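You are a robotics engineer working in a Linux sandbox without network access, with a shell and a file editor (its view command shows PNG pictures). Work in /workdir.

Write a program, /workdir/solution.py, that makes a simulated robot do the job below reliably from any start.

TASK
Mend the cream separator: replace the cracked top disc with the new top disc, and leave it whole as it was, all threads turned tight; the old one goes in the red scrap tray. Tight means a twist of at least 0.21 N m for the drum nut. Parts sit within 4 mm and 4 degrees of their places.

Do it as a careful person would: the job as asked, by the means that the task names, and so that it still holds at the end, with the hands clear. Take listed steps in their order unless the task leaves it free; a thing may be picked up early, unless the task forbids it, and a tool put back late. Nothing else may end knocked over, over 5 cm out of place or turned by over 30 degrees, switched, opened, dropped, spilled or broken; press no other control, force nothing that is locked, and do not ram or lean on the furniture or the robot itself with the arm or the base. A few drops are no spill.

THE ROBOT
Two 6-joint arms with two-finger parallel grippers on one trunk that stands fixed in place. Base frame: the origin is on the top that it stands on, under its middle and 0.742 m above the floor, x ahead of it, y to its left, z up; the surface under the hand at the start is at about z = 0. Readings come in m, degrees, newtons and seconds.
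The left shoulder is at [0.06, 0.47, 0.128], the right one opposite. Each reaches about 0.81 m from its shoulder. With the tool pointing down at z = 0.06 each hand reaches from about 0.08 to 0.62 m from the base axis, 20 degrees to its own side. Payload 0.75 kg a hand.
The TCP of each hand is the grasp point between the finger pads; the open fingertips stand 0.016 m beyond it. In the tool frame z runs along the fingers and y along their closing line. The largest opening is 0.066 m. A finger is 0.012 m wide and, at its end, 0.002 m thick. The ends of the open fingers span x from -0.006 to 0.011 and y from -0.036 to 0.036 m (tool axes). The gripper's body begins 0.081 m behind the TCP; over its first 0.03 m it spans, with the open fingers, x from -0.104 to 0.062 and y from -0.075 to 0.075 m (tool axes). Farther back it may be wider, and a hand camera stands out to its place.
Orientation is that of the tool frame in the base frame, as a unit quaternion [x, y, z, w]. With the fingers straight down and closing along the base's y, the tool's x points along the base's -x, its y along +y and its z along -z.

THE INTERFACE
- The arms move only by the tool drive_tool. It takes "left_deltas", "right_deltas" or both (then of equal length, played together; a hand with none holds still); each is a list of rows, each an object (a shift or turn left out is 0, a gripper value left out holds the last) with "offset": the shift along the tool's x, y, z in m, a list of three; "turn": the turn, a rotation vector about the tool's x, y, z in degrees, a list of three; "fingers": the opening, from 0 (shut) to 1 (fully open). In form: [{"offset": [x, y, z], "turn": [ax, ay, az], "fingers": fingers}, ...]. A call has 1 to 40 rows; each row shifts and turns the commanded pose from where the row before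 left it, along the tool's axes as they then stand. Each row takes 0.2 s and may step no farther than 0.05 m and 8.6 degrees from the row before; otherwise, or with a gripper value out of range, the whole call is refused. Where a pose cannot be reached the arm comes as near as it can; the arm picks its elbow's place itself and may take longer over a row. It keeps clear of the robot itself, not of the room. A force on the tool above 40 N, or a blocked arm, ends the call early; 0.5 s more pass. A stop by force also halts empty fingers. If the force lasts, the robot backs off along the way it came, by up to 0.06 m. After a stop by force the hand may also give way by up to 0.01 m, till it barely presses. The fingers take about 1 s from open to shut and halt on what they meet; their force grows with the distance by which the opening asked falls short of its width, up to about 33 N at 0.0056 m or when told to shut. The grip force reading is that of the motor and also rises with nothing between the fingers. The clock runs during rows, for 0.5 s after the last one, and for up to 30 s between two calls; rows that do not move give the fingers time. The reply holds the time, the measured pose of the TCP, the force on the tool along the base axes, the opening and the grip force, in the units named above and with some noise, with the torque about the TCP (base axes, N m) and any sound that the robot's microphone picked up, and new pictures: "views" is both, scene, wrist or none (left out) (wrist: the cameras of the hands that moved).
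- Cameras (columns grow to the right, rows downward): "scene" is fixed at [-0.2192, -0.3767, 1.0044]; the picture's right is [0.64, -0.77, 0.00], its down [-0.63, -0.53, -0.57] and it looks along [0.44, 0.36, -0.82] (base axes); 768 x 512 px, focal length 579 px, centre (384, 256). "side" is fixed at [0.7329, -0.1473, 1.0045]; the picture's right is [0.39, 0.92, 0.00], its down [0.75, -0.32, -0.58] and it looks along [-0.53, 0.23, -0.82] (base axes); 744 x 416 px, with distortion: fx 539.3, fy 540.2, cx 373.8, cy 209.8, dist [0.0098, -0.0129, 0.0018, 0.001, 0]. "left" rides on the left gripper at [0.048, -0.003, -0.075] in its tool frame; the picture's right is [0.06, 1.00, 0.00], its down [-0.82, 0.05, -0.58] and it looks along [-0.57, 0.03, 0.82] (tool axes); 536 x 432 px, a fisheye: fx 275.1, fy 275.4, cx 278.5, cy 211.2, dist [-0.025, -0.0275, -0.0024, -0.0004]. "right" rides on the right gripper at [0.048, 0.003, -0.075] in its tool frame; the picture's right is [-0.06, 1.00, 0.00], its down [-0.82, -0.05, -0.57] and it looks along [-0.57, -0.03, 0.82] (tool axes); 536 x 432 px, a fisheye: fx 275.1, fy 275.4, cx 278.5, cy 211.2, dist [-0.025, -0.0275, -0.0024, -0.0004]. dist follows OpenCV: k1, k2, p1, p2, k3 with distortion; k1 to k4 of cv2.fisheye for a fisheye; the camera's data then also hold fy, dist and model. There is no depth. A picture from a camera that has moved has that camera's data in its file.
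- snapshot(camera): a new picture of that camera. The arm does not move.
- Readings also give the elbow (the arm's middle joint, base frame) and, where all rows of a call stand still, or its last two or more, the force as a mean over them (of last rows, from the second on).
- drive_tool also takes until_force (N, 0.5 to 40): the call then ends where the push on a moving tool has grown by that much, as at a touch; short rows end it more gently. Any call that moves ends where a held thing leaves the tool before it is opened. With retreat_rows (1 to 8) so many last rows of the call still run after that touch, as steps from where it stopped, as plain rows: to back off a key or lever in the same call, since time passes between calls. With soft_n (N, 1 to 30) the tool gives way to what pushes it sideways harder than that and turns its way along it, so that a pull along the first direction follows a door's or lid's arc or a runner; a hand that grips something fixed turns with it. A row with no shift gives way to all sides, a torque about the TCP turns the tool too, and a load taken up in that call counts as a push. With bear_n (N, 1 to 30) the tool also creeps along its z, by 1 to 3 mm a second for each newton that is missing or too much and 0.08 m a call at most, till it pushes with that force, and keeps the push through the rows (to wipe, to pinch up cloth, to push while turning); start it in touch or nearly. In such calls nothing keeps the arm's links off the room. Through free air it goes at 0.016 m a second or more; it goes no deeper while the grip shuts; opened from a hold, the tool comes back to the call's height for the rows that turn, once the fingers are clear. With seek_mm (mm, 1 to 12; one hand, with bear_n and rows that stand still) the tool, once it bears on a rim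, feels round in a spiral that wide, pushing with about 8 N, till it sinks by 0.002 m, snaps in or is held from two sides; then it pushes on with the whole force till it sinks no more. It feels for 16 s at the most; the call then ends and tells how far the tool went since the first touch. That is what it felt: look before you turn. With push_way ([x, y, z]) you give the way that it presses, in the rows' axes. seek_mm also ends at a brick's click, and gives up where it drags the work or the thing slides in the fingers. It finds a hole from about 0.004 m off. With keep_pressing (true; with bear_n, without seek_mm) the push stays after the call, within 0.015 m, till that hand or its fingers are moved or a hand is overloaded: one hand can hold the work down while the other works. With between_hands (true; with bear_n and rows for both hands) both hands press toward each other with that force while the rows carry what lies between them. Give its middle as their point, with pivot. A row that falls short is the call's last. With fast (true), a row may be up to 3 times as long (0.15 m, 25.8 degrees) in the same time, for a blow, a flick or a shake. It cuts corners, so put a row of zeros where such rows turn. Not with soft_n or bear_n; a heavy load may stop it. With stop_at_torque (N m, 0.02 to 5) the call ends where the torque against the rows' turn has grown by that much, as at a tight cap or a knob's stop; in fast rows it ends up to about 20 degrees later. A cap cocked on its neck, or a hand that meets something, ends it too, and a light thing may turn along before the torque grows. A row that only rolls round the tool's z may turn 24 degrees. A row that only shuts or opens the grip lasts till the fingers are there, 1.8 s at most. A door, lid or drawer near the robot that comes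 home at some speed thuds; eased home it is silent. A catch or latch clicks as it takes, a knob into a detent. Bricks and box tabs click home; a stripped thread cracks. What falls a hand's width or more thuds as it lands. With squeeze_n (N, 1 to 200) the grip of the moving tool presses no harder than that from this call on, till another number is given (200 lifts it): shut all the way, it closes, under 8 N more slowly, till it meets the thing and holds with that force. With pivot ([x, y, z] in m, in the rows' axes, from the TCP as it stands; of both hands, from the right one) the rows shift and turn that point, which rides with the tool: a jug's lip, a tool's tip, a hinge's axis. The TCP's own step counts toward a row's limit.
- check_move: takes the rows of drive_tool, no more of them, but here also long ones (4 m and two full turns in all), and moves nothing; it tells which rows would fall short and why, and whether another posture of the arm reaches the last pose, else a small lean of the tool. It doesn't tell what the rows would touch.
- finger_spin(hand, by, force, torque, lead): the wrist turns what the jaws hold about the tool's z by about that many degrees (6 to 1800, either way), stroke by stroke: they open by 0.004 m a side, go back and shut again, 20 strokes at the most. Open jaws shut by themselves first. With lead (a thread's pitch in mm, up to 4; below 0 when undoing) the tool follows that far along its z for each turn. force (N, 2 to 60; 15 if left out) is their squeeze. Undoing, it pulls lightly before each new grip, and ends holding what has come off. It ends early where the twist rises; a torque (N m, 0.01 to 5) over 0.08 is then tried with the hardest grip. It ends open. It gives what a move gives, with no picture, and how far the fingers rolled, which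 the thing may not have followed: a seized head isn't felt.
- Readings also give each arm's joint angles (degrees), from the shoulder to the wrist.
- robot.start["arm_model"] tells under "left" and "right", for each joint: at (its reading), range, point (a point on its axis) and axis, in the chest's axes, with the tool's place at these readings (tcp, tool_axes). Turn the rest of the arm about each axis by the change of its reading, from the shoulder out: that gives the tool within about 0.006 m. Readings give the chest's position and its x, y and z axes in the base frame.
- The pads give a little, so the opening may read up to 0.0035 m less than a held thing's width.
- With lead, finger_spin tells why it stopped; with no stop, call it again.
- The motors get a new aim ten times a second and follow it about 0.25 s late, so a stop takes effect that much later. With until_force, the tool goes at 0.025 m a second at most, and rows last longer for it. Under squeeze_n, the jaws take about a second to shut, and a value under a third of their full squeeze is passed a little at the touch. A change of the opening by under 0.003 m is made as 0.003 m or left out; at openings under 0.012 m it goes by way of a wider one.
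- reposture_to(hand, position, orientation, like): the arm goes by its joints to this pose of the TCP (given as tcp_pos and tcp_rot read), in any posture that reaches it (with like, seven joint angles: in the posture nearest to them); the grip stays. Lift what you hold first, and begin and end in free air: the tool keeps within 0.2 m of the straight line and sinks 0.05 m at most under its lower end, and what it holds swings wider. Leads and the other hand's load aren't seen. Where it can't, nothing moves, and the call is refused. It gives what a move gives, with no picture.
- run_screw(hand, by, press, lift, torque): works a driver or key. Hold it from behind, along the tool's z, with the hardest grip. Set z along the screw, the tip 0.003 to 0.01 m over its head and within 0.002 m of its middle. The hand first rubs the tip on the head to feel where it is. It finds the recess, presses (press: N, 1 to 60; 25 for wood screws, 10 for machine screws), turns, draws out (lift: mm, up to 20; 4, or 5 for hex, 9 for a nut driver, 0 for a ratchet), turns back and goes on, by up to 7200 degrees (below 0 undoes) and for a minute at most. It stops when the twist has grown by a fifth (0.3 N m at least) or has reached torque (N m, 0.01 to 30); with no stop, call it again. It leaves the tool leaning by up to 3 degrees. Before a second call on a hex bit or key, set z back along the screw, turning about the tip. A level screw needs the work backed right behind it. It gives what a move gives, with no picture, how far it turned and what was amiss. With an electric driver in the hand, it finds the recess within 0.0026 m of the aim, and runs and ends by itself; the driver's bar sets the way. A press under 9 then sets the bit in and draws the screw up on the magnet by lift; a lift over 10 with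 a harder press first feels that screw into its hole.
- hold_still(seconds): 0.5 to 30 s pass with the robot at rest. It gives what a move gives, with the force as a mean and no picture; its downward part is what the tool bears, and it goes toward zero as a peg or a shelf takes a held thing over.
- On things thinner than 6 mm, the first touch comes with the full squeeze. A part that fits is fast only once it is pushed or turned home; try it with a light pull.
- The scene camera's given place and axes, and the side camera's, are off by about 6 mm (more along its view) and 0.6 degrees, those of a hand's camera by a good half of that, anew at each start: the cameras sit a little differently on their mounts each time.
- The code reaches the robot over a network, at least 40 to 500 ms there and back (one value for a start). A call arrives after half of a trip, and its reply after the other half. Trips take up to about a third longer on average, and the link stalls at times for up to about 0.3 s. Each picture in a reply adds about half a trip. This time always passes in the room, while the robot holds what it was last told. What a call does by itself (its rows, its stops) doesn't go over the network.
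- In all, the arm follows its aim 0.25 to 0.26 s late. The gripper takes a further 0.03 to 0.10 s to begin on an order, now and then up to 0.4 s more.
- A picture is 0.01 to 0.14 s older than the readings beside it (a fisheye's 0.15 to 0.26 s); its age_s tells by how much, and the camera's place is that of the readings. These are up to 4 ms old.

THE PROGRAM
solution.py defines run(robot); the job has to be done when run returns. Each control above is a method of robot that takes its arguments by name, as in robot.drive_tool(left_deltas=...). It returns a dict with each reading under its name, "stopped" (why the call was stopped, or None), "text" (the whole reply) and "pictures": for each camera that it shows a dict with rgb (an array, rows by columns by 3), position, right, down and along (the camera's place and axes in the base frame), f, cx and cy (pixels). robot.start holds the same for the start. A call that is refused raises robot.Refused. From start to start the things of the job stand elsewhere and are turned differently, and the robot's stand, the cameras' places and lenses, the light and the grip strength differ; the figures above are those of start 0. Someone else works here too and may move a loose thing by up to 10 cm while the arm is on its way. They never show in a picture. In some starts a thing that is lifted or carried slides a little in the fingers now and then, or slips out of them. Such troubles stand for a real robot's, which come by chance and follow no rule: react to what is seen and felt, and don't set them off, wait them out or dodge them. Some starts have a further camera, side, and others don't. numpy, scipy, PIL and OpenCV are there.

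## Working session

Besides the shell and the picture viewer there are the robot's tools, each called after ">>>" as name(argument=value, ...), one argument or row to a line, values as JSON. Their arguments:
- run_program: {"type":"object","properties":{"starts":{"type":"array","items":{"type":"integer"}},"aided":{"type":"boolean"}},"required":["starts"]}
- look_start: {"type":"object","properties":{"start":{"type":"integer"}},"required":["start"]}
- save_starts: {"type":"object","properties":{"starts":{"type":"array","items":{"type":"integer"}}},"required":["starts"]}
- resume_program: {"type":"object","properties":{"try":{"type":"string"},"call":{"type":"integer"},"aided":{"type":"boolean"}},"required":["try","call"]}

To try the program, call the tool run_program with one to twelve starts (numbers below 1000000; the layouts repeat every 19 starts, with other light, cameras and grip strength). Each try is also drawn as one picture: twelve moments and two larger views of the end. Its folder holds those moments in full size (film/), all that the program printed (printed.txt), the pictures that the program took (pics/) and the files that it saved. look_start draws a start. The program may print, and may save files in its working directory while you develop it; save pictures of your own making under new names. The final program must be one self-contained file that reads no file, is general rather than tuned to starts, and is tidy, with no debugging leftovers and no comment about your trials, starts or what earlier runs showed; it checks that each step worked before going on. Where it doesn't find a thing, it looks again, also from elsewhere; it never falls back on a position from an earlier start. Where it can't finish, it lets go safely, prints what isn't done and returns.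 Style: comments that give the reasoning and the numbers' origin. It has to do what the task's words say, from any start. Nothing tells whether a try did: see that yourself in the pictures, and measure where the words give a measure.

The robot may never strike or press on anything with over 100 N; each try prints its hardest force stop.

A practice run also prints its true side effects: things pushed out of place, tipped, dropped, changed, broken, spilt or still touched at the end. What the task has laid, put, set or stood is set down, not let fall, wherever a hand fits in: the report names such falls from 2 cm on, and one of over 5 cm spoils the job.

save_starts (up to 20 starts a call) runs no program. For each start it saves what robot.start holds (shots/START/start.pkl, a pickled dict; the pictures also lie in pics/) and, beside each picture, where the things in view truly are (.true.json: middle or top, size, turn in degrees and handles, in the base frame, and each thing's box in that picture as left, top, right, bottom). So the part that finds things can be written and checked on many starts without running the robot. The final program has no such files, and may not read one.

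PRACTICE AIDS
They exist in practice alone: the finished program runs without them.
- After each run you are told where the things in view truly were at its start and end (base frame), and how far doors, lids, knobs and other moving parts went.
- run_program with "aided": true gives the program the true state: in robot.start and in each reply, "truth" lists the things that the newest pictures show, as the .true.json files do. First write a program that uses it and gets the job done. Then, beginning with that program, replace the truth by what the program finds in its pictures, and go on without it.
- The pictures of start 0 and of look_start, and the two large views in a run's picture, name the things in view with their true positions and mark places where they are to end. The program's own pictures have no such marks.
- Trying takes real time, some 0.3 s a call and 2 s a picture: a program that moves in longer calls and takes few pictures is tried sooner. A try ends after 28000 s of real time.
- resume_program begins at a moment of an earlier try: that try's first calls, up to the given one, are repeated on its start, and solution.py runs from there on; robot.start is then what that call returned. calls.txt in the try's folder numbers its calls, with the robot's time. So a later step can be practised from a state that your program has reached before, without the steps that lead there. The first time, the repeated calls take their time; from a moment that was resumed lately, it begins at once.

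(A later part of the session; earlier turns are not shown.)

```bash
cd /workdir; cat src/e_scene.py src/f_plan.py
```

```text
# ------------------------------------------------------------------ finding things

BOARD_TOP = 12 * MM
BOARD_HALF = np.array([0.16, 0.38])
# Each part's seat on the base: its height in mm and its heading in degrees.
SEATS = {"old disc": (90, 0), "hood": (90, 0), "nut": (132, 0), "blue spout": (70, 110), "yellow spout": (103, -110), "bowl": (143, 0)}
THREAD = 10.5 * MM              # how far the nut rises before it is free
ALL_ROUND = turns(3)
PIPE_CONTRAST = 0.35            # a pipe in view gives 0.6 to 1, other things seldom over 0.25
TILE = 0.08
TILES = np.array([(x, y, BOARD_TOP) for x in np.arange(0.1, 0.55, TILE) for y in np.arange(-0.44, 0.45, TILE)])


class Scene:
    """The arms, the cameras and the parts, and the ways of looking at them."""

    def __init__(self, robot):
        self.robot, self.belief = robot, Belief()
        self.arms = {side: Arm(robot, self.belief, side) for side in ("left", "right")}
        self.fixed = {name: Frame(self.belief, camera_pose(picture), spread(6, 9, 0.6, 0.6))
                      for name, picture in robot.start["pictures"].items() if name not in self.arms}
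        self.parts = {name: Part(self.belief, name, body, PIPES.get(name, ())) for name, body in SHAPES.items()}
        self.base, self.board, self.tray = (self.parts[name] for name in ("base", "board", "tray"))
        self.seats = {}
        for name, (height, heading) in SEATS.items():
            self.seats[name] = Frame(self.belief, pose(height * MM * UP, heading * DEG * UP), spread(0, 0, 0, 0.7), self.base)
            self.parts[name].reset(np.eye(4), spread(0.7, 0.2, 0.1, 0), self.seats[name])
        self.seats["new disc"] = self.seats["old disc"]
        self.spouts = [self.parts["blue spout"], self.parts["yellow spout"]]

    def family(self, frame):
        return [part for part in self.belief.parts if part.rides_on(frame)]

    def bodies(self, frame):
        return [part.body for part in self.family(frame)]

    def loose(self):
        """The things that stand on the table by themselves, as far as they have been found."""
        return [part for part in self.belief.parts if part.parent is None and part is not self.board and part.found()]

    def jostle(self):
        """Admits that a touch may have pushed the separator, and the spouts on it within their play."""
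        self.base.loosen(spread(0.6, 0, 0, 0))
        for spout in self.spouts:
            if spout.rides_on(self.base):
                spout.loosen(spread(0.7, 0, 0, 1.5))

    # -- pictures

    def fixed_views(self):
        views = [View(self.robot.snapshot(camera=name)["pictures"][name], camera) for name, camera in self.fixed.items()]
        for view in views:
            for ball in np.vstack([arm.bulk() for arm in self.arms.values()]):
                radius = view.focal[0] * ball[3] / np.linalg.norm(ball[:3] - view.camera.pose()[:3, 3])
                cv2.circle(view.open, np.int32(view.pixels(ball[:3])), int(radius), 0, -1)
        return views

    def hand_view(self, arm, masked=True):
        picture = self.robot.snapshot(camera=arm.side)["pictures"][arm.side]
        arm.register(camera_pose(picture) @ inverse(arm.mount))
        view = View(picture, arm.camera)
        height, width = view.open.shape
        rows, columns = np.mgrid[:height, :width]
        view.open[np.hypot(columns - view.centre[0], rows - view.centre[1]) > 1.01 * view.focal[0]] = 0    # the lens's rim
        for sign, border in ((1, width), (-1, 0)) if masked else ():
            corners = (FINGER_SHADOW + [0, arm.opening / 2, 0]) * [1, sign, 1]
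            line = view.pixels(carry(arm.pose(), np.concatenate(np.linspace(corners[:-1], corners[1:], 4, axis=1))))
            cv2.fillPoly(view.open, [np.int32(np.vstack([line, (border, line[-1, 1]), (border, height), (line[0, 0], height)]))], 0)
        return view

    def calibrate(self, arm):
        """Finds the hand's camera from how it sees the fingers."""
        fingers = Part(self.belief, "fingers", [Wire((np.array(edge) + [0, arm.opening / 2 / MM, 0]) * [1, sign, 1], 1, False)
                                                for edge in FINGER_EDGES for sign in (1, -1)])
        fingers.reset(np.eye(4), spread(0.15, 0.15, 0, 0), arm)
        self.see(self.hand_view(arm, masked=False), [fingers])
        self.belief.parts.remove(fingers)

    def see(self, view, parts, least=0.5):
        """Corrects the belief by this view, if at least that share of the parts' edges shows."""
        fit = Fit(view, parts).search()
        seen = fit.shown.sum() > 10 and fit.match() > least
        fit.accept() if seen else fit.reject()
        return seen

    def follow(self, view, part, doubts, only=None, least=0.45):
        """Sees a part with all that rides on it, allowing for ever more movement until it fits.
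        A fit that needs more freedom has to be clearly better than the one before. The pipes are
        left out: among so many edges they count too little to be sure of, yet would fix the heading."""
        saved, best = self.belief.save(), (-np.inf, 0, None)
        for doubt in doubts:
            self.belief.restore(saved)
            part.loosen(doubt)
            fit = Fit(view, only or self.bodies(part)).search()
            fit.accept()
            if fit.shown.sum() > 10 and fit.score > best[0] + 2:
                best = fit.score, fit.match(), self.belief.save()
            if best[1] > max(least, 0.65) or fit.shown.sum() <= 10:
                break
        self.belief.restore(best[2] if best[1] > least else saved)
        return best[1] > least

    def pipe_contrast(self, view, spout):
        """For each of the turns ALL_ROUND, how much more the pipe's strip in the picture has the
        spout's colour than the strips 12 degrees to either side."""
        axis = carry(spout.pipe.shapes[0].place, np.outer(np.linspace(12, 48, 5) * MM, UP))
        colours = view.colours(np.vstack([carry(spout.pose() @ turn, axis) for turn in ALL_ROUND]))
        mix, plain = TINTS[spout.name]
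        share = np.clip((colours @ mix - plain) / 0.3, 0, 1).reshape(len(ALL_ROUND), -1)
        return np.nan_to_num(share - np.fmax(np.roll(share, 4, 0), np.roll(share, -4, 0))).mean(1)

    def see_pipes(self, view):
        """A spout's ring fits however it is turned, so its heading is found from its pipe alone:
        by its edges where it is believed to be, or else by its colour and then by its edges."""
        for spout in self.spouts:
            if self.follow(view, spout, [0, spread(0, 0, 0, 5)], [spout.pipe], least=0.7):
                continue
            saved, contrast = self.belief.save(), self.pipe_contrast(view, spout)
            if contrast.max() > PIPE_CONTRAST:
                turn = ALL_ROUND[contrast.argmax()]
                spout.hand_to(spout.parent, turn)
                if not self.follow(view, spout, [spread(0, 0, 0, 5)], [spout.pipe], least=0.6):
                    self.belief.restore(saved)
                elif abs(heading_of(turn)) > 15 * DEG:
                    raise Mishap(f"the {spout.name} points another way")

    def orient(self, views):
        """Turns the separator so that the pipes on it lie where their colours show. Returns whether they do."""
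        contrasts = [self.pipe_contrast(view, spout) for view in views for spout in self.spouts if spout.rides_on(self.base)]
        if contrasts:
            self.base.hand_to(None, ALL_ROUND[np.argmax(sum(contrasts))])
        return not contrasts or np.max(sum(contrasts)) > PIPE_CONTRAST

    def see_board(self):
        """The separator stands in the middle of its board."""
        self.board.reset(pose(-BOARD_TOP * UP), spread(10, 0, 0, 3), self.base)
        self.board.hand_to(None)
        for view in self.fixed_views():
            self.see(view, [self.board], least=0.3)

    # -- searching

    def scan(self, view, part, tiles, headings, reach):
        """Slides the part's outline over the table. Returns the best poses that lie apart."""
        steps = np.arange(-reach, reach + MM, 5 * MM)
        shifts = np.array([(x, y, 0) for x in steps for y in steps])
        found, part.parent = [], None
        for tile in tiles:
            for heading in headings:
                part.local = pose(tile, heading * DEG * UP)
                outline = Outline(view, self.bodies(part))
                some = slice(None, None, len(outline.points) // 400 + 1)
                pixels = view.pixels(outline.points[some] + shifts[:, None])
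                weights = outline.weights[some] / (outline.weights[some].sum() + 20)
                scores = view.read(view.edge_map(3), pixels, outline.bins[some]) @ weights
                found.append((scores.max(), pose(tile + shifts[scores.argmax()], heading * DEG * UP)))
        best = []
        for _, T in sorted(found, key=lambda item: -item[0]):
            if all(np.linalg.norm(T[:3, 3] - other[:3, 3]) > 0.02 for other in best):
                best.append(T)
        return best

    def overhang(self, T):
        """How far a place lies beyond the board's edge; negative on the board."""
        return np.max(np.abs(carry(inverse(self.board.pose()), T[:3, 3])[:2]) - BOARD_HALF)

    def plausible(self, view, part, T):
        """No part stands inside another or in the leaflet, and the tray is red: its hue is below
        20 degrees, that of the wood above."""
        if part is self.base:
            return True
        if carry(inverse(self.board.pose()), T[:3, 3])[0] > BOARD_HALF[0] or any(
                np.linalg.norm(T[:2, 3] - other.pose()[:2, 3]) < 0.8 * (COVER[part.name][0, 3] + COVER[other.name][0, 3])
                for other in self.loose() if other is not part):
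            return False
        inside = view.pixels(carry(T, [(x, y, 0.02) for x in (-0.04, 0, 0.04) for y in (-0.035, 0, 0.035)]))
        hue, saturation, _ = view.read(cv2.cvtColor(view.rgb, cv2.COLOR_RGB2HSV).transpose(2, 0, 1), inside, slice(None))
        return part is not self.tray or np.mean(((hue <= 10) | (hue > 170)) & (saturation > 90)) > 0.6

    def candidates(self, view, part, within):
        """The likeliest poses of a part by one view, each with its doubt and the frame that it is given in."""
        last, seat = part.pose(), self.seats.get(part.name)
        tiles = TILES[np.linalg.norm(TILES[:, :2] - last[:2, 3], axis=1) < within + 0.7 * TILE]
        headings = range(0, 180, 15) if part is self.tray else [heading_of(last) / DEG]
        places = [T for T in self.scan(view, part, tiles, headings, TILE / 2) if self.plausible(view, part, T)][:5]
        if part is self.tray:                   # it is nearly square, so it may fit crosswise too
            places = [self.scan(view, part, [T[:3, 3]], range(0, 180, 5), 5 * MM)[0] for T in places]
            places += [T @ turns(90)[1] for T in places]
        # A thing with its middle on the board stands flat. Else it lies on the table or aslant over the edge.
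        found = [(T, spread(15, 0.3, 0.1, 6), None) if part is self.base or self.overhang(T) < -10 * MM else
                 (raised(T, -BOARD_TOP / 2), spread(15, 5, 9, 6), None) for T in places]
        # A lost part may have fallen on the separator, true or askew. Only a hand's camera tells that for sure.
        if seat and view.fisheye and within == np.inf:
            T = pose(THREAD * UP * (part.name == "nut"), heading_of(inverse(seat.pose()) @ last) * UP)
            found += [(T, spread(1.5, 1, 0.5, 6), seat), (raised(T, 8 * MM), spread(6, 6, 8, 6), seat)]
        return found

    def find(self, part, views, within=np.inf):
        """Searches each view for the part, up to that far from where it was, and takes the
        pose that all the views together bear out best."""
        saved, best = self.belief.save(), (0, None)
        for view in views:
            for candidate in self.candidates(view, part, within):
                self.belief.restore(saved)
                part.reset(*candidate)
                score = self.witness(part, [view] + [other for other in views if other is not view])
                if score > best[0]:
                    best = score, self.belief.save()
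            self.belief.restore(saved)
        self.belief.restore(best[1] or saved)
        return best[1] is not None

    def witness(self, part, views):
        """Fits a part that was just found in the first view to all views, and adds up how well that goes.
        True places show 72 % of their edges or more, the best of false ones about 64 %."""
        score = 0
        for view in views:
            fit = Fit(view, self.bodies(part)).search()
            if fit.shown.sum() > 12 and fit.match() > (0.66 if view is views[0] else 0.5):
                fit.accept()
                score += fit.score
            else:
                fit.reject()
                if view is views[0]:
                    return 0
        return score if part is not self.base or self.orient(views) else 0

    def missing(self, part, views):
        """Whether some view ought to show the part about where it is believed to be, and none does."""
        saved, matches = self.belief.save(), []
        for view in views:
            part.loosen(spread(4, 0, 0, 0))         # fixed cameras and hands never quite agree
            fit = Fit(view, self.bodies(part)).search()
            matches += [fit.match()] * bool(fit.shown.sum() > 15)
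            self.belief.restore(saved)
        return bool(matches) and max(matches) < 0.55

    def moved(self):
        """Checks with the fixed cameras that the loose things stand where they did. Returns those that don't."""
        views, moved = self.fixed_views(), []
        for part in self.loose():
            before = part.pose()[:3, 3]
            if self.missing(part, views) and self.find(part, views, within=0.12):
                moved += [part] * bool(np.linalg.norm(part.pose()[:3, 3] - before) > 15 * MM)
        for view in views:
            self.see_pipes(view)
        return moved


# ------------------------------------------------------------------ planning

HEADROOM = 20 * MM      # kept over the separator on the way; the hand strays by about half of that
# The robot's own trunk and the feet of its arms, as cylinders like those of the parts.
FIXTURES = np.array([(0, 0, 1, 0.05), (0.06, 0.47, 0.15, 0.11), (0.06, -0.47, 0.15, 0.11)])
Plan = namedtuple("Plan", "cost arm grip goal")


def lifted(T, height):
    """Poses moved straight up or down to these heights."""
    T = np.array(T)
    T[..., 2, 3] = height
    return T


class Planner:
    """Chooses the arm, the grip and the spot, by trying them all against reach and clearance."""

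    def __init__(self, scene):
        self.scene = scene

    def obstacles(self, *left_out):
        """Cylinders for all that stands on the table, but for these frames and what rides on them."""
        parts = [part for loose in self.scene.loose() for part in self.scene.family(loose)
                 if not any(part.rides_on(frame) for frame in left_out)]
        return np.vstack([FIXTURES] + [np.c_[carry(part.pose(), COVER[part.name][:, :3]), COVER[part.name][:, 3]]
                                       for part in parts])

    def ceiling(self, *left_out):
        """The height at which fingertips or a part's foot pass over everything."""
        return self.obstacles(*left_out)[len(FIXTURES):, 2].max(initial=0) + HEADROOM

    def gap(self, T, balls, cylinders, any_height=False):
        """For each pose, the room between balls that ride on it and the cylinders or the leaflet,
        which stands along the board's far edge and leans back by a quarter of its height."""
        centres = np.einsum("...ij,bj->...bi", T[..., :3, :3], balls[:, :3]) + T[..., None, :3, 3]
        x, _, z = np.moveaxis(carry(inverse(self.scene.board.pose()), centres), -1, 0)
        room = BOARD_HALF[0] + 5 * MM + 0.25 * z - x
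        for x, y, top, radius in cylinders:
            aside = np.hypot(centres[..., 0] - x, centres[..., 1] - y) - radius
            above = 0 if any_height else np.maximum(centres[..., 2] - top, 0)
            room = np.minimum(room, np.where(above > 0, np.hypot(np.maximum(aside, 0), above), aside))
        return np.min(room - balls[:, 3], -1)

    def grips(self, part):
        """Tool poses in the part's frame, with their costs. A hand may lean about its closing
        line to reach farther. The nut has to lie on the axis that the wrist rolls about. A spout
        is best taken beside its pipe, where the hand's camera sees how that points."""
        how, grips, costs = HANDLING[part.name], [], []
        pad = pose(-PAD * [part.name != "nut", 1, 1])
        piped = part in self.scene.spouts
        for bearing in range(30, 331, 15) if piped else range(0, 360, 15):
            wall = pose(turn=bearing * DEG * UP) @ pose((how.radius * MM, 0, how.height * MM), (0, how.slope * DEG, 0))
            for heading in (90, -90) if how.radius else (90,):
                for lean in range(-28, 29, 7):
                    grips.append(wall @ pose(turn=heading * DEG * UP) @ pose(turn=(0, (180 + lean) * DEG, 0)) @ pad)
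                    costs.append((lean / 14) ** 2 + piped * min(bearing * np.sign(heading) % 360 - 30, 45) / 5)
        return np.array(grips), np.array(costs)

    def effort(self, arm, part, places, grips, cylinders):
        """The cost of holding the part by each grip at each place, down there and up at the ceiling."""
        tools = places[:, None] @ grips
        rise = np.maximum(self.ceiling(part) - places[:, None, 2, 3], 0)
        cost = arm.strain(tools) + arm.strain(lifted(tools, tools[..., 2, 3] + rise))
        able = np.isfinite(cost)
        cost[able] += crowding(self.gap(tools[able], arm.balls(HANDLING[part.name].opening * MM), cylinders), 20 * MM)
        return cost

    def spots(self, part):
        """Free places on the board for the part, in the board's frame, with their costs. The
        big parts come off first and go to the far ends, which leaves room for the others."""
        radius = COVER[part.name][0, 3]
        board, edge = self.scene.board.pose(), BOARD_HALF - max(0.7 * radius + 26 * MM, 50 * MM)
        spots = np.array([pose((x, y, BOARD_TOP)) for x in np.linspace(-edge[0], edge[0], 11)
                          for y in np.linspace(-edge[1], edge[1], 33)])
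        spots = (spots[:, None] @ turns(30 if part in self.scene.spouts else 60)).reshape(-1, 4, 4)
        costs = crowding(self.gap(board @ spots, COVER[part.name], self.obstacles(part), any_height=True) - 12 * MM, 30 * MM)
        costs -= np.abs(spots[:, 1, 3]) * 5 * (radius > 0.05)
        return spots[np.isfinite(costs)], costs[np.isfinite(costs)]

    def goals(self, part, onto):
        """The poses, in that frame, in which the part may be set down on the board, the tray or a seat."""
        if onto is self.scene.board:
            return self.spots(part)
        goals = turns(360 if part in self.scene.spouts else 15)
        if onto is self.scene.tray:
            return lifted(goals, 4 * MM), np.zeros(len(goals))                  # its floor is 4 mm thick
        return goals, 4 * (1 - goals[:, 0, 0]) * (part.name == "bowl")          # best turned as it was

    def around(self, part, frame):
        """What a hand has to keep clear of at that frame. On the separator and in the tray the grips fit as they are."""
        return self.obstacles(part, *[home for home in (self.scene.base, self.scene.tray) if frame.rides_on(home)])

    def plan(self, part, onto, holder=None):
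        """The best arm, grip and goal for bringing the part onto that frame, or None."""
        goals, goal_costs = self.goals(part, onto)
        places, start, best = onto.pose() @ goals, part.pose(), Plan(np.inf, None, None, None)
        for arm in [holder] if holder else self.scene.arms.values():
            if holder:
                grips, costs = inverse(part.local)[None], np.zeros(1)
            else:
                grips, costs = self.grips(part)
                costs += self.effort(arm, part, start[None], grips, self.around(part, part))[0]
            if part.name == "nut" and (part.rides_on(self.scene.base) or onto.rides_on(self.scene.base)):
                costs[grips[:, 2, 2] > -np.cos(6 * DEG)] = np.inf               # no lean on the thread
            some = np.argsort(costs)[:min(np.isfinite(costs).sum(), 60000 // (len(goals) + 1))]
            if len(some) and len(goals):
                total = self.effort(arm, part, places, grips[some], self.around(part, onto)) + costs[some] + goal_costs[:, None]
                total += 0.3 * np.square(arm.roll(places[:, None] @ grips[some]) - arm.roll(start @ grips[some]))
                goal, grip = np.unravel_index(np.argmin(total), total.shape)
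                if total[goal, grip] < best.cost:
                    best = Plan(total[goal, grip], arm, grips[some[grip]], goals[goal])
        return best if best.arm else None
```

```bash
cd /workdir; cat src/g_job.py
```

```text
# ------------------------------------------------------------------ the job

# The parts in the order in which they go to their places.
ORDER = ("old disc", "new disc", "hood", "nut", "blue spout", "yellow spout", "bowl")
PITCH = 1.75 * MM               # of the nut's right-hand thread
STROKE = 300 * DEG              # of the wrist, within its stops
# Twists in N m. The reading holds 0.04 of the wrist's friction and 0.03 of noise, so 0.31 is enough for the
# 0.21 asked for. A hard grip slides round the nut at 0.42 or more, so there is mostly room for a reserve.
SNUG, ENOUGH, TIGHT = 0.25, 0.31, 0.38


def holding(part, onto, goal, height=0.0):
    """The tool pose that puts the held part that high above a goal in the given frame."""
    return onto.pose() @ raised(goal, height) @ inverse(part.local)


class Job:
    def __init__(self, robot):
        self.scene = Scene(robot)
        self.planner = Planner(self.scene)
        self.parts, self.base, self.nut = self.scene.parts, self.scene.base, self.scene.parts["nut"]
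        self.homes = {**self.scene.seats, "old disc": self.scene.tray}
        self.settings = Counter()       # how often each part has been set on the separator
        self.tightened = False

    # -- getting about

    def travel(self, arm, target):
        """Goes up to where everything is cleared, and over to above a tool pose."""
        ceiling = self.planner.ceiling(arm)

        def above(T):
            lowest = carry(T, TIP)[2] if arm.held is None else (T @ arm.held.local)[2, 3]
            return raised(T, max(ceiling - lowest, 0))

        start = above(arm.pose())
        if start[2, 3] > arm.pose()[2, 3] + 5 * MM:
            arm.settle(start, within=8 * MM, height=4 * MM)
        if not arm.move(above(target)):
            raise Mishap(f"the {arm.side} hand was stopped on its way")

    def go_home(self, arm):
        """Takes the hand up in front of its shoulder, out of the other's way and out of the pictures."""
        if np.linalg.norm(arm.pose()[:3, 3] - arm.home[:3, 3]) > 0.04:
            self.travel(arm, arm.home)

    def look(self, arm, aim=None):
        """Sees what the hand holds, and the thing that it aims at."""
        scene, view = self.scene, self.scene.hand_view(arm)
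        if arm.held:
            grip = carry(inverse(arm.held.local), PAD)
            if not scene.follow(view, arm.held, [spread(0.3, 0.3, 0.7, 0.4, grip), spread(3, 3, 6, 4, grip)]):
                raise Mishap(f"the {arm.held.name} doesn't show in the hand")
        while aim and aim.parent:
            aim = aim.parent
        if aim is scene.board:
            for part in scene.loose():
                scene.follow(view, part, [spread(0.3, 0, 0, 0)])
        elif aim and not scene.follow(view, aim, [spread(side, 0, 0, side / 2 * (aim is not self.base)) for side in (0.3, 6, 15)]):
            if aim is not self.base:
                aim.forget()
            raise Mishap(f"the {aim.name} doesn't show where it was")
        scene.see_pipes(view)
        return view

    def align(self, arm, aim, target, within, height):
        """Looks and corrects until the fingertips, or the foot of the held part, are that near their
        place. The target is a function, since every look changes where things are believed to be."""
        for _ in range(6):
            point = TIP if arm.held is None else arm.held.local[:3, 3]
            arm.settle(target(), within - 0.2 * MM, height - 0.2 * MM, point)
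            self.look(arm, aim)
            if arm.near(target(), within, height, point):
                return
        if not arm.near(target(), 2 * within, 2 * height, point):
            raise Mishap(f"the {arm.side} hand doesn't get to its place")

    # -- picking up and setting down

    def reach(self, arm, part, grip):
        """Brings the open fingers round the part."""
        how = HANDLING[part.name]
        arm.fingers(how.opening * MM)
        self.travel(arm, part.pose() @ grip)
        self.look(arm, part)
        over = COVER[part.name][:, 2].max() - carry(grip, TIP)[2] + 12 * MM
        if carry(arm.pose(), TIP)[2] > part.pose()[2, 3] + 0.1:
            arm.move(raised(part.pose() @ grip, over + 0.04))
            self.look(arm, part)
        self.align(arm, part, lambda: part.pose() @ raised(grip, over), 3 * MM, 5 * MM)
        if arm.lower(raised(part.pose() @ grip, 1 * MM)) > 3 * MM:
            raise Mishap(f"the fingers are held up above the {part.name}")
        self.align(arm, part, lambda: part.pose() @ grip, 1.5 * MM, 2.5 * MM)

    def shut(self, arm, part):
        arm.fingers(0)
        if abs(arm.opening / MM - HANDLING[part.name].width) > 3 or arm.opening < 1.3 * MM:
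            if arm.opening < 1.3 * MM:
                part.forget()
            raise Mishap(f"the grip on the {part.name} reads {arm.opening / MM:.1f} mm")

    def take_up(self, arm, part):
        """From now on the part rides in the hand."""
        part.hand_to(arm)
        part.loosen(spread(1, 1, 3, 2, carry(inverse(part.local), PAD)))
        arm.held = part

    def lift(self, arm, part, home):
        """Draws the part straight up: off the separator along its axis, with a look while there is little play."""
        start = part.pose()
        if home.rides_on(self.base):
            seat = inverse(self.base.pose()) @ start
            for rise in (10 * MM, HANDLING[part.name].entry * MM + 5 * MM):
                arm.move(holding(part, self.base, seat, rise), step=8 * MM)
                self.scene.jostle()
                self.look(arm, self.base)
            start = self.base.pose() @ seat
        else:
            arm.move(raised(arm.pose(), 30 * MM), step=8 * MM)
            self.look(arm)
        self.travel(arm, levelled(start, part.pose()[2, 3]) @ inverse(part.local))

    def pick(self, arm, part, grip):
        self.reach(arm, part, grip)
        self.shut(arm, part)
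        home = part.parent or self.scene.board
        self.take_up(arm, part)
        self.lift(arm, part, home)

    def bring(self, arm, part, onto, goal):
        """Carries the part to just above where it has little play, and lines it up there."""
        tool = partial(holding, part, onto, goal)
        self.travel(arm, tool())
        self.look(arm, onto)
        if onto.rides_on(self.base):
            entry = HANDLING[part.name].entry * MM
            clear = self.planner.ceiling(arm) - HEADROOM + 8 * MM - onto.pose()[2, 3]
            if clear > entry + 10 * MM:
                self.align(arm, onto, partial(tool, clear), 2 * MM, 3 * MM)
                arm.lower(tool(entry))
            self.align(arm, onto, partial(tool, entry), 1 * MM, 3 * MM)
        else:
            if self.scene.moved():
                raise Mishap("things have been moved on the way")
            arm.move(tool(30 * MM))
            self.align(arm, onto, partial(tool, 15 * MM), 4 * MM, 5 * MM)

    def put(self, arm, part, onto, goal):
        """Sets the held part down. Where it catches on the separator it is lined up anew just above,
        and then to one side after another, since the pictures may err by as much as its play."""
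        self.bring(arm, part, onto, goal)
        seated, aim = onto.rides_on(self.base), goal
        for attempt, turn in enumerate(turns(45)[[0, 0, 4, 2, 6, 1, 5, 3, 7]]):
            left = arm.lower(holding(part, onto, aim))
            self.scene.jostle()
            if left < (2.5 if seated else 5) * MM:
                return self.let_go(arm, part, onto, goal)
            print(f"The {part.name} is held up {left / MM:.0f} mm above its place.")
            if not seated:
                break
            aim = pose(turn[:3, 0] * 0.8 * MM * (attempt > 0)) @ goal
            self.align(arm, onto, partial(holding, part, onto, aim, left + 6 * MM), 0.8 * MM, 3 * MM)
        raise Mishap(f"the {part.name} doesn't go down")

    def let_go(self, arm, part, onto, goal):
        """Opens the fingers, draws them off and looks how the part has come to stand."""
        arm.held = None
        arm.fingers(arm.wide)
        part.hand_to(onto)
        part.reset(levelled(part.local, goal[2, 3]), spread(1.5, 0.3, 0.2, 1), onto)
        if onto is self.scene.board:
            part.hand_to(None)
        self.settings[part] += onto.rides_on(self.base)
        self.travel(arm, arm.pose())
        if not self.scene.follow(self.look(arm, part), part, [0, spread(3, 3, 4, 0)]):
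            part.forget()
            raise Mishap(f"the {part.name} doesn't show where it was set down")

    def fetch(self, part, onto):
        """Sees to it that a hand holds the part so that it can go onto that frame, and returns the plan
        for that. Where no grip serves both ends, the part is put down at another spot first."""
        if not isinstance(part.parent, Arm):
            plan = self.planner.plan(part, onto) or self.planner.plan(part, self.scene.board)
            if plan is None:
                self.make_room(part)
                raise Mishap(f"no hand could get at the {part.name}")
            self.pick(plan.arm, part, plan.grip)
        plan = self.planner.plan(part, onto, part.parent)
        if plan is None:
            self.park(part.parent)
            raise Mishap(f"the {part.name} needs another grip")
        return plan

    def make_room(self, part):
        """Puts aside the nearest of the separator's other parts that a hand can take."""
        def gap(other):
            return np.linalg.norm(other.pose()[:2, 3] - part.pose()[:2, 3]) - COVER[other.name][0, 3]

        for other in sorted(self.scene.loose(), key=gap):
            if other.name in HANDLING and other is not part and self.planner.plan(other, self.scene.board):
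                return self.transfer(other, self.scene.board)

    def park(self, arm):
        plan = self.planner.plan(arm.held, self.scene.board, arm)
        if plan is None:
            raise Mishap(f"there is no room for the {arm.held.name}")
        self.put(arm, arm.held, self.scene.board, plan.goal)

    def transfer(self, part, onto):
        plan = self.fetch(part, onto)
        self.put(plan.arm, part, onto, plan.goal)

    # -- the nut

    def rolled(self, arm, place, roll):
        """The tool pose that holds the nut at that place with the wrist rolled to that angle."""
        return arm.poses(carry(place, (HANDLING["nut"].height * MM + PAD[2]) * UP), -place[:3, 2], roll)

    def grip_nut(self, arm, roll):
        """Takes the nut on its thread anew, with the wrist wound to that angle."""
        if np.linalg.norm(arm.pose()[:3, 3] - self.nut.pose()[:3, 3]) > 0.03:
            self.reach(arm, self.nut, inverse(self.nut.pose()) @ self.rolled(arm, self.nut.pose(), roll))
        else:
            arm.fingers(HANDLING["nut"].opening * MM)
            arm.spin(roll - arm.roll(arm.reading))
            self.align(arm, self.nut, lambda: self.rolled(arm, self.nut.pose(), roll), 1.5 * MM, 3 * MM)
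        self.shut(arm, self.nut)

    def stroke(self, arm, angle, step, **stops):
        """Turns the nut, clockwise for a positive angle. Returns whether the whole stroke ran."""
        before = arm.roll(arm.reading)
        ran = arm.spin(angle, PITCH, step * DEG, **stops)
        self.nut.local = raised(self.nut.local, -PITCH * (arm.roll(arm.reading) - before) / (2 * np.pi))
        self.nut.loosen(spread(0, 1, 0, 0))
        self.scene.jostle()
        self.look(arm, self.nut)
        return ran

    def nut_height(self):
        return (inverse(self.scene.seats["nut"].pose()) @ self.nut.pose())[2, 3]

    def on_thread(self):
        return self.nut.rides_on(self.base) and np.linalg.norm(self.nut.local[:2, 3]) < 4 * MM

    def leave_on_thread(self, arm):
        """From now on the nut rides on the spindle, and no more in the hand."""
        arm.held = None
        self.nut.reset(pose(self.nut_height() * UP), spread(0.3, 1, 0.1, 0), self.scene.seats["nut"])

    def nut_arm(self):
        plan = self.planner.plan(self.nut, self.scene.board)
        if plan is None:
            raise Mishap("no hand can turn the nut")
        return plan.arm

    def unscrew(self):
        """Ends with the nut in a hand. It takes 8 or 9 strokes, the first slow while the nut breaks loose."""
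        arm, self.tightened = self.nut_arm(), False
        for stroke in range(14):
            self.grip_nut(arm, STROKE / 2)
            self.stroke(arm, -STROKE, 20 if stroke else 8)
            if self.nut_height() > THREAD - 2 * MM and self.comes_off(arm):
                return self.travel(arm, arm.pose())
        raise Mishap("the nut doesn't come off")

    def comes_off(self, arm):
        """Pulls lightly and looks whether the nut has followed the hand."""
        low = arm.pose()
        self.take_up(arm, self.nut)
        self.nut.loosen(spread(0, 2, 0, 0))
        for _ in range(2):
            arm.move(raised(low, 9 * MM), step=3 * MM, until_force=10)
        self.look(arm, self.base)
        if self.nut_height() > THREAD + 3 * MM:
            return True
        arm.move(low, step=3 * MM)
        self.leave_on_thread(arm)
        return False

    def set_on_thread(self):
        """Sets the nut on the spindle and gives it a first stroke while it is still held true."""
        seat = self.scene.seats["nut"]
        arm = self.fetch(self.nut, seat).arm
        goal = pose(turn=heading_of(inverse(seat.pose()) @ self.rolled(arm, seat.pose(), -STROKE / 2) @ self.nut.local) * UP)
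        self.bring(arm, self.nut, seat, goal)
        arm.lower(holding(self.nut, seat, goal, THREAD - 2 * MM))
        self.look(arm, seat)
        if self.nut_height() > THREAD + 1.5 * MM:
            raise Mishap("the nut doesn't sit on the spindle")
        self.leave_on_thread(arm)
        self.stroke(arm, STROKE, 12, stop_at_torque=SNUG)
        return arm

    def tighten(self, arm):
        """Turns on in steps that add about 0.04 N m each, and returns the highest twist read at rest."""
        twist = 0
        for _ in range(16):
            if twist >= TIGHT or arm.roll(arm.reading) > ROLL_LIMIT:
                break
            arm.drive([{"turn": [0, 0, 1.5]}, {}, {}, {}])
            twist = max(twist, arm.twist)
        return twist

    def screw_down(self):
        """Runs the nut down, slowly on its last two turns. A cocked nut jams too, so the twist only counts at its seat."""
        arm, twists = self.nut_arm() if self.on_thread() else self.set_on_thread(), []
        for stroke in range(14):
            self.grip_nut(arm, -STROKE / 2)
            self.stroke(arm, STROKE, 12 if self.nut_height() > 2.5 * MM else 3, stop_at_torque=SNUG)
            if self.nut_height() < 1.5 * MM:
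                twists.append(self.tighten(arm))
                self.tightened = twists[-1] >= TIGHT or sum(twist >= ENOUGH for twist in twists) > 1
            if self.tightened:
                return
            if stroke >= 3 and self.nut_height() > THREAD - 3 * MM:
                self.unscrew()
                raise Mishap("the nut hasn't taken its thread")
        raise Mishap("the nut doesn't get tight")

    # -- keeping track

    def search(self, part):
        """Looks for a part with the fixed cameras, and then with each free hand from above the table."""
        if self.scene.find(part, self.scene.fixed_views()):
            return
        for arm in self.scene.arms.values():
            for share in () if arm.held else (1, 0.6, 0.2):
                arm.move(arm.poses(arm.home[:3, 3] * [1.2, share, 1], -UP, 0))
                found = self.scene.find(part, [self.scene.hand_view(arm)] + self.scene.fixed_views())
                arm.move(arm.home)
                if found:
                    return
        raise Mishap(f"the {part.name} isn't found")

    def retrieve(self, arm):
        """Gives up a part that has left the hand, and looks from there where it has fallen."""
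        part, arm.held = arm.held, None
        part.hand_to(None)
        arm.fingers(arm.wide)
        self.travel(arm, arm.pose())
        if not self.scene.find(part, [self.scene.hand_view(arm)] + self.scene.fixed_views()):
            part.forget()

    def take_stock(self):
        """Gets the hands clear and finds out where everything is."""
        scene = self.scene
        for arm in scene.arms.values():
            if arm.has_lost():
                self.retrieve(arm)
            elif not arm.held and arm.opening < arm.wide - 3 * MM:
                arm.fingers(arm.wide)
            self.go_home(arm)
        if not self.base.found():
            self.search(self.base)
            scene.see_board()
        for part in scene.moved():
            print(f"The {part.name} has been moved.")
        for part in self.parts.values():
            if not part.found():
                self.search(part)

    def in_place(self, part):
        """Whether a part is where it is to end. The task allows 4 mm and 4 degrees, and the pictures
        err by most of a mm and by a degree. After each new setting a little more is let pass."""
        if part.parent is not self.homes[part.name]:
            return False
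        if part is self.nut or part.parent is self.scene.tray:
            return part is not self.nut or self.tightened
        turn = turn_of(part.local) if part in self.scene.spouts else np.cross(UP, part.local[:3, 2])
        slack = 0.3 * max(self.settings[part] - 1, 0)
        return np.linalg.norm(part.local[:3, 3]) / MM < 3.2 + slack and np.linalg.norm(turn) / DEG < 2.8 + slack

    def undone(self):
        """The first part that isn't in its place, and all that come after it."""
        parts = [self.parts[name] for name in ORDER]
        while parts and self.in_place(parts[0]):
            parts.pop(0)
        return parts

    # -- all of it

    def advance(self, part, *later):
        """Does the next step toward getting a part to its place: what lies over it comes off first, from the top down."""
        for arm in self.scene.arms.values():
            if arm.held not in (None, part):
                return self.park(arm)
        over = [other for other in later if other.rides_on(self.base)]
        if over:
            if over[-1] is self.nut and self.on_thread():
                self.unscrew()
            self.transfer(over[-1], self.scene.board)
        elif part is self.nut:
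            self.screw_down()
        else:
            self.transfer(part, self.homes[part.name])

    def work(self):
        """The job takes twelve steps. Each is chosen from how things stand, which also mends what went wrong."""
        for arm in self.scene.arms.values():
            self.scene.calibrate(arm)
            arm.fingers(20 * MM)
            self.scene.calibrate(arm)
            arm.move(arm.home)
        failures = 0
        for _ in range(45):
            try:
                self.take_stock()
                if not self.undone():
                    return
                self.advance(*self.undone())
                failures = 0
            except Mishap as mishap:
                print(f"Looking again, since {mishap}.")
                failures += 1
                if failures > 5:
                    return

    def leave(self):
        """Sets down what is still held, by feel, and gets the hands clear."""
        for arm in self.scene.arms.values():
            with suppress(Mishap):
                if arm.held:
                    plan = self.planner.plan(arm.held, self.scene.board, arm)
                    if plan:
                        self.travel(arm, holding(arm.held, self.scene.board, plan.goal))
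                    arm.lower(raised(arm.pose(), -arm.held.pose()[2, 3]))
            with suppress(Mishap):
                if arm.held:
                    arm.held.hand_to(None)
                arm.held = None
                arm.fingers(arm.wide)
                self.go_home(arm)


def run(robot):
    job = Job(robot)
    job.work()
    job.leave()
    undone = [part.name for part in job.undone() if not job.in_place(part)]
    print(f"Not done, as these aren't in place: {', '.join(undone)}." if undone else "The separator is mended.")
```

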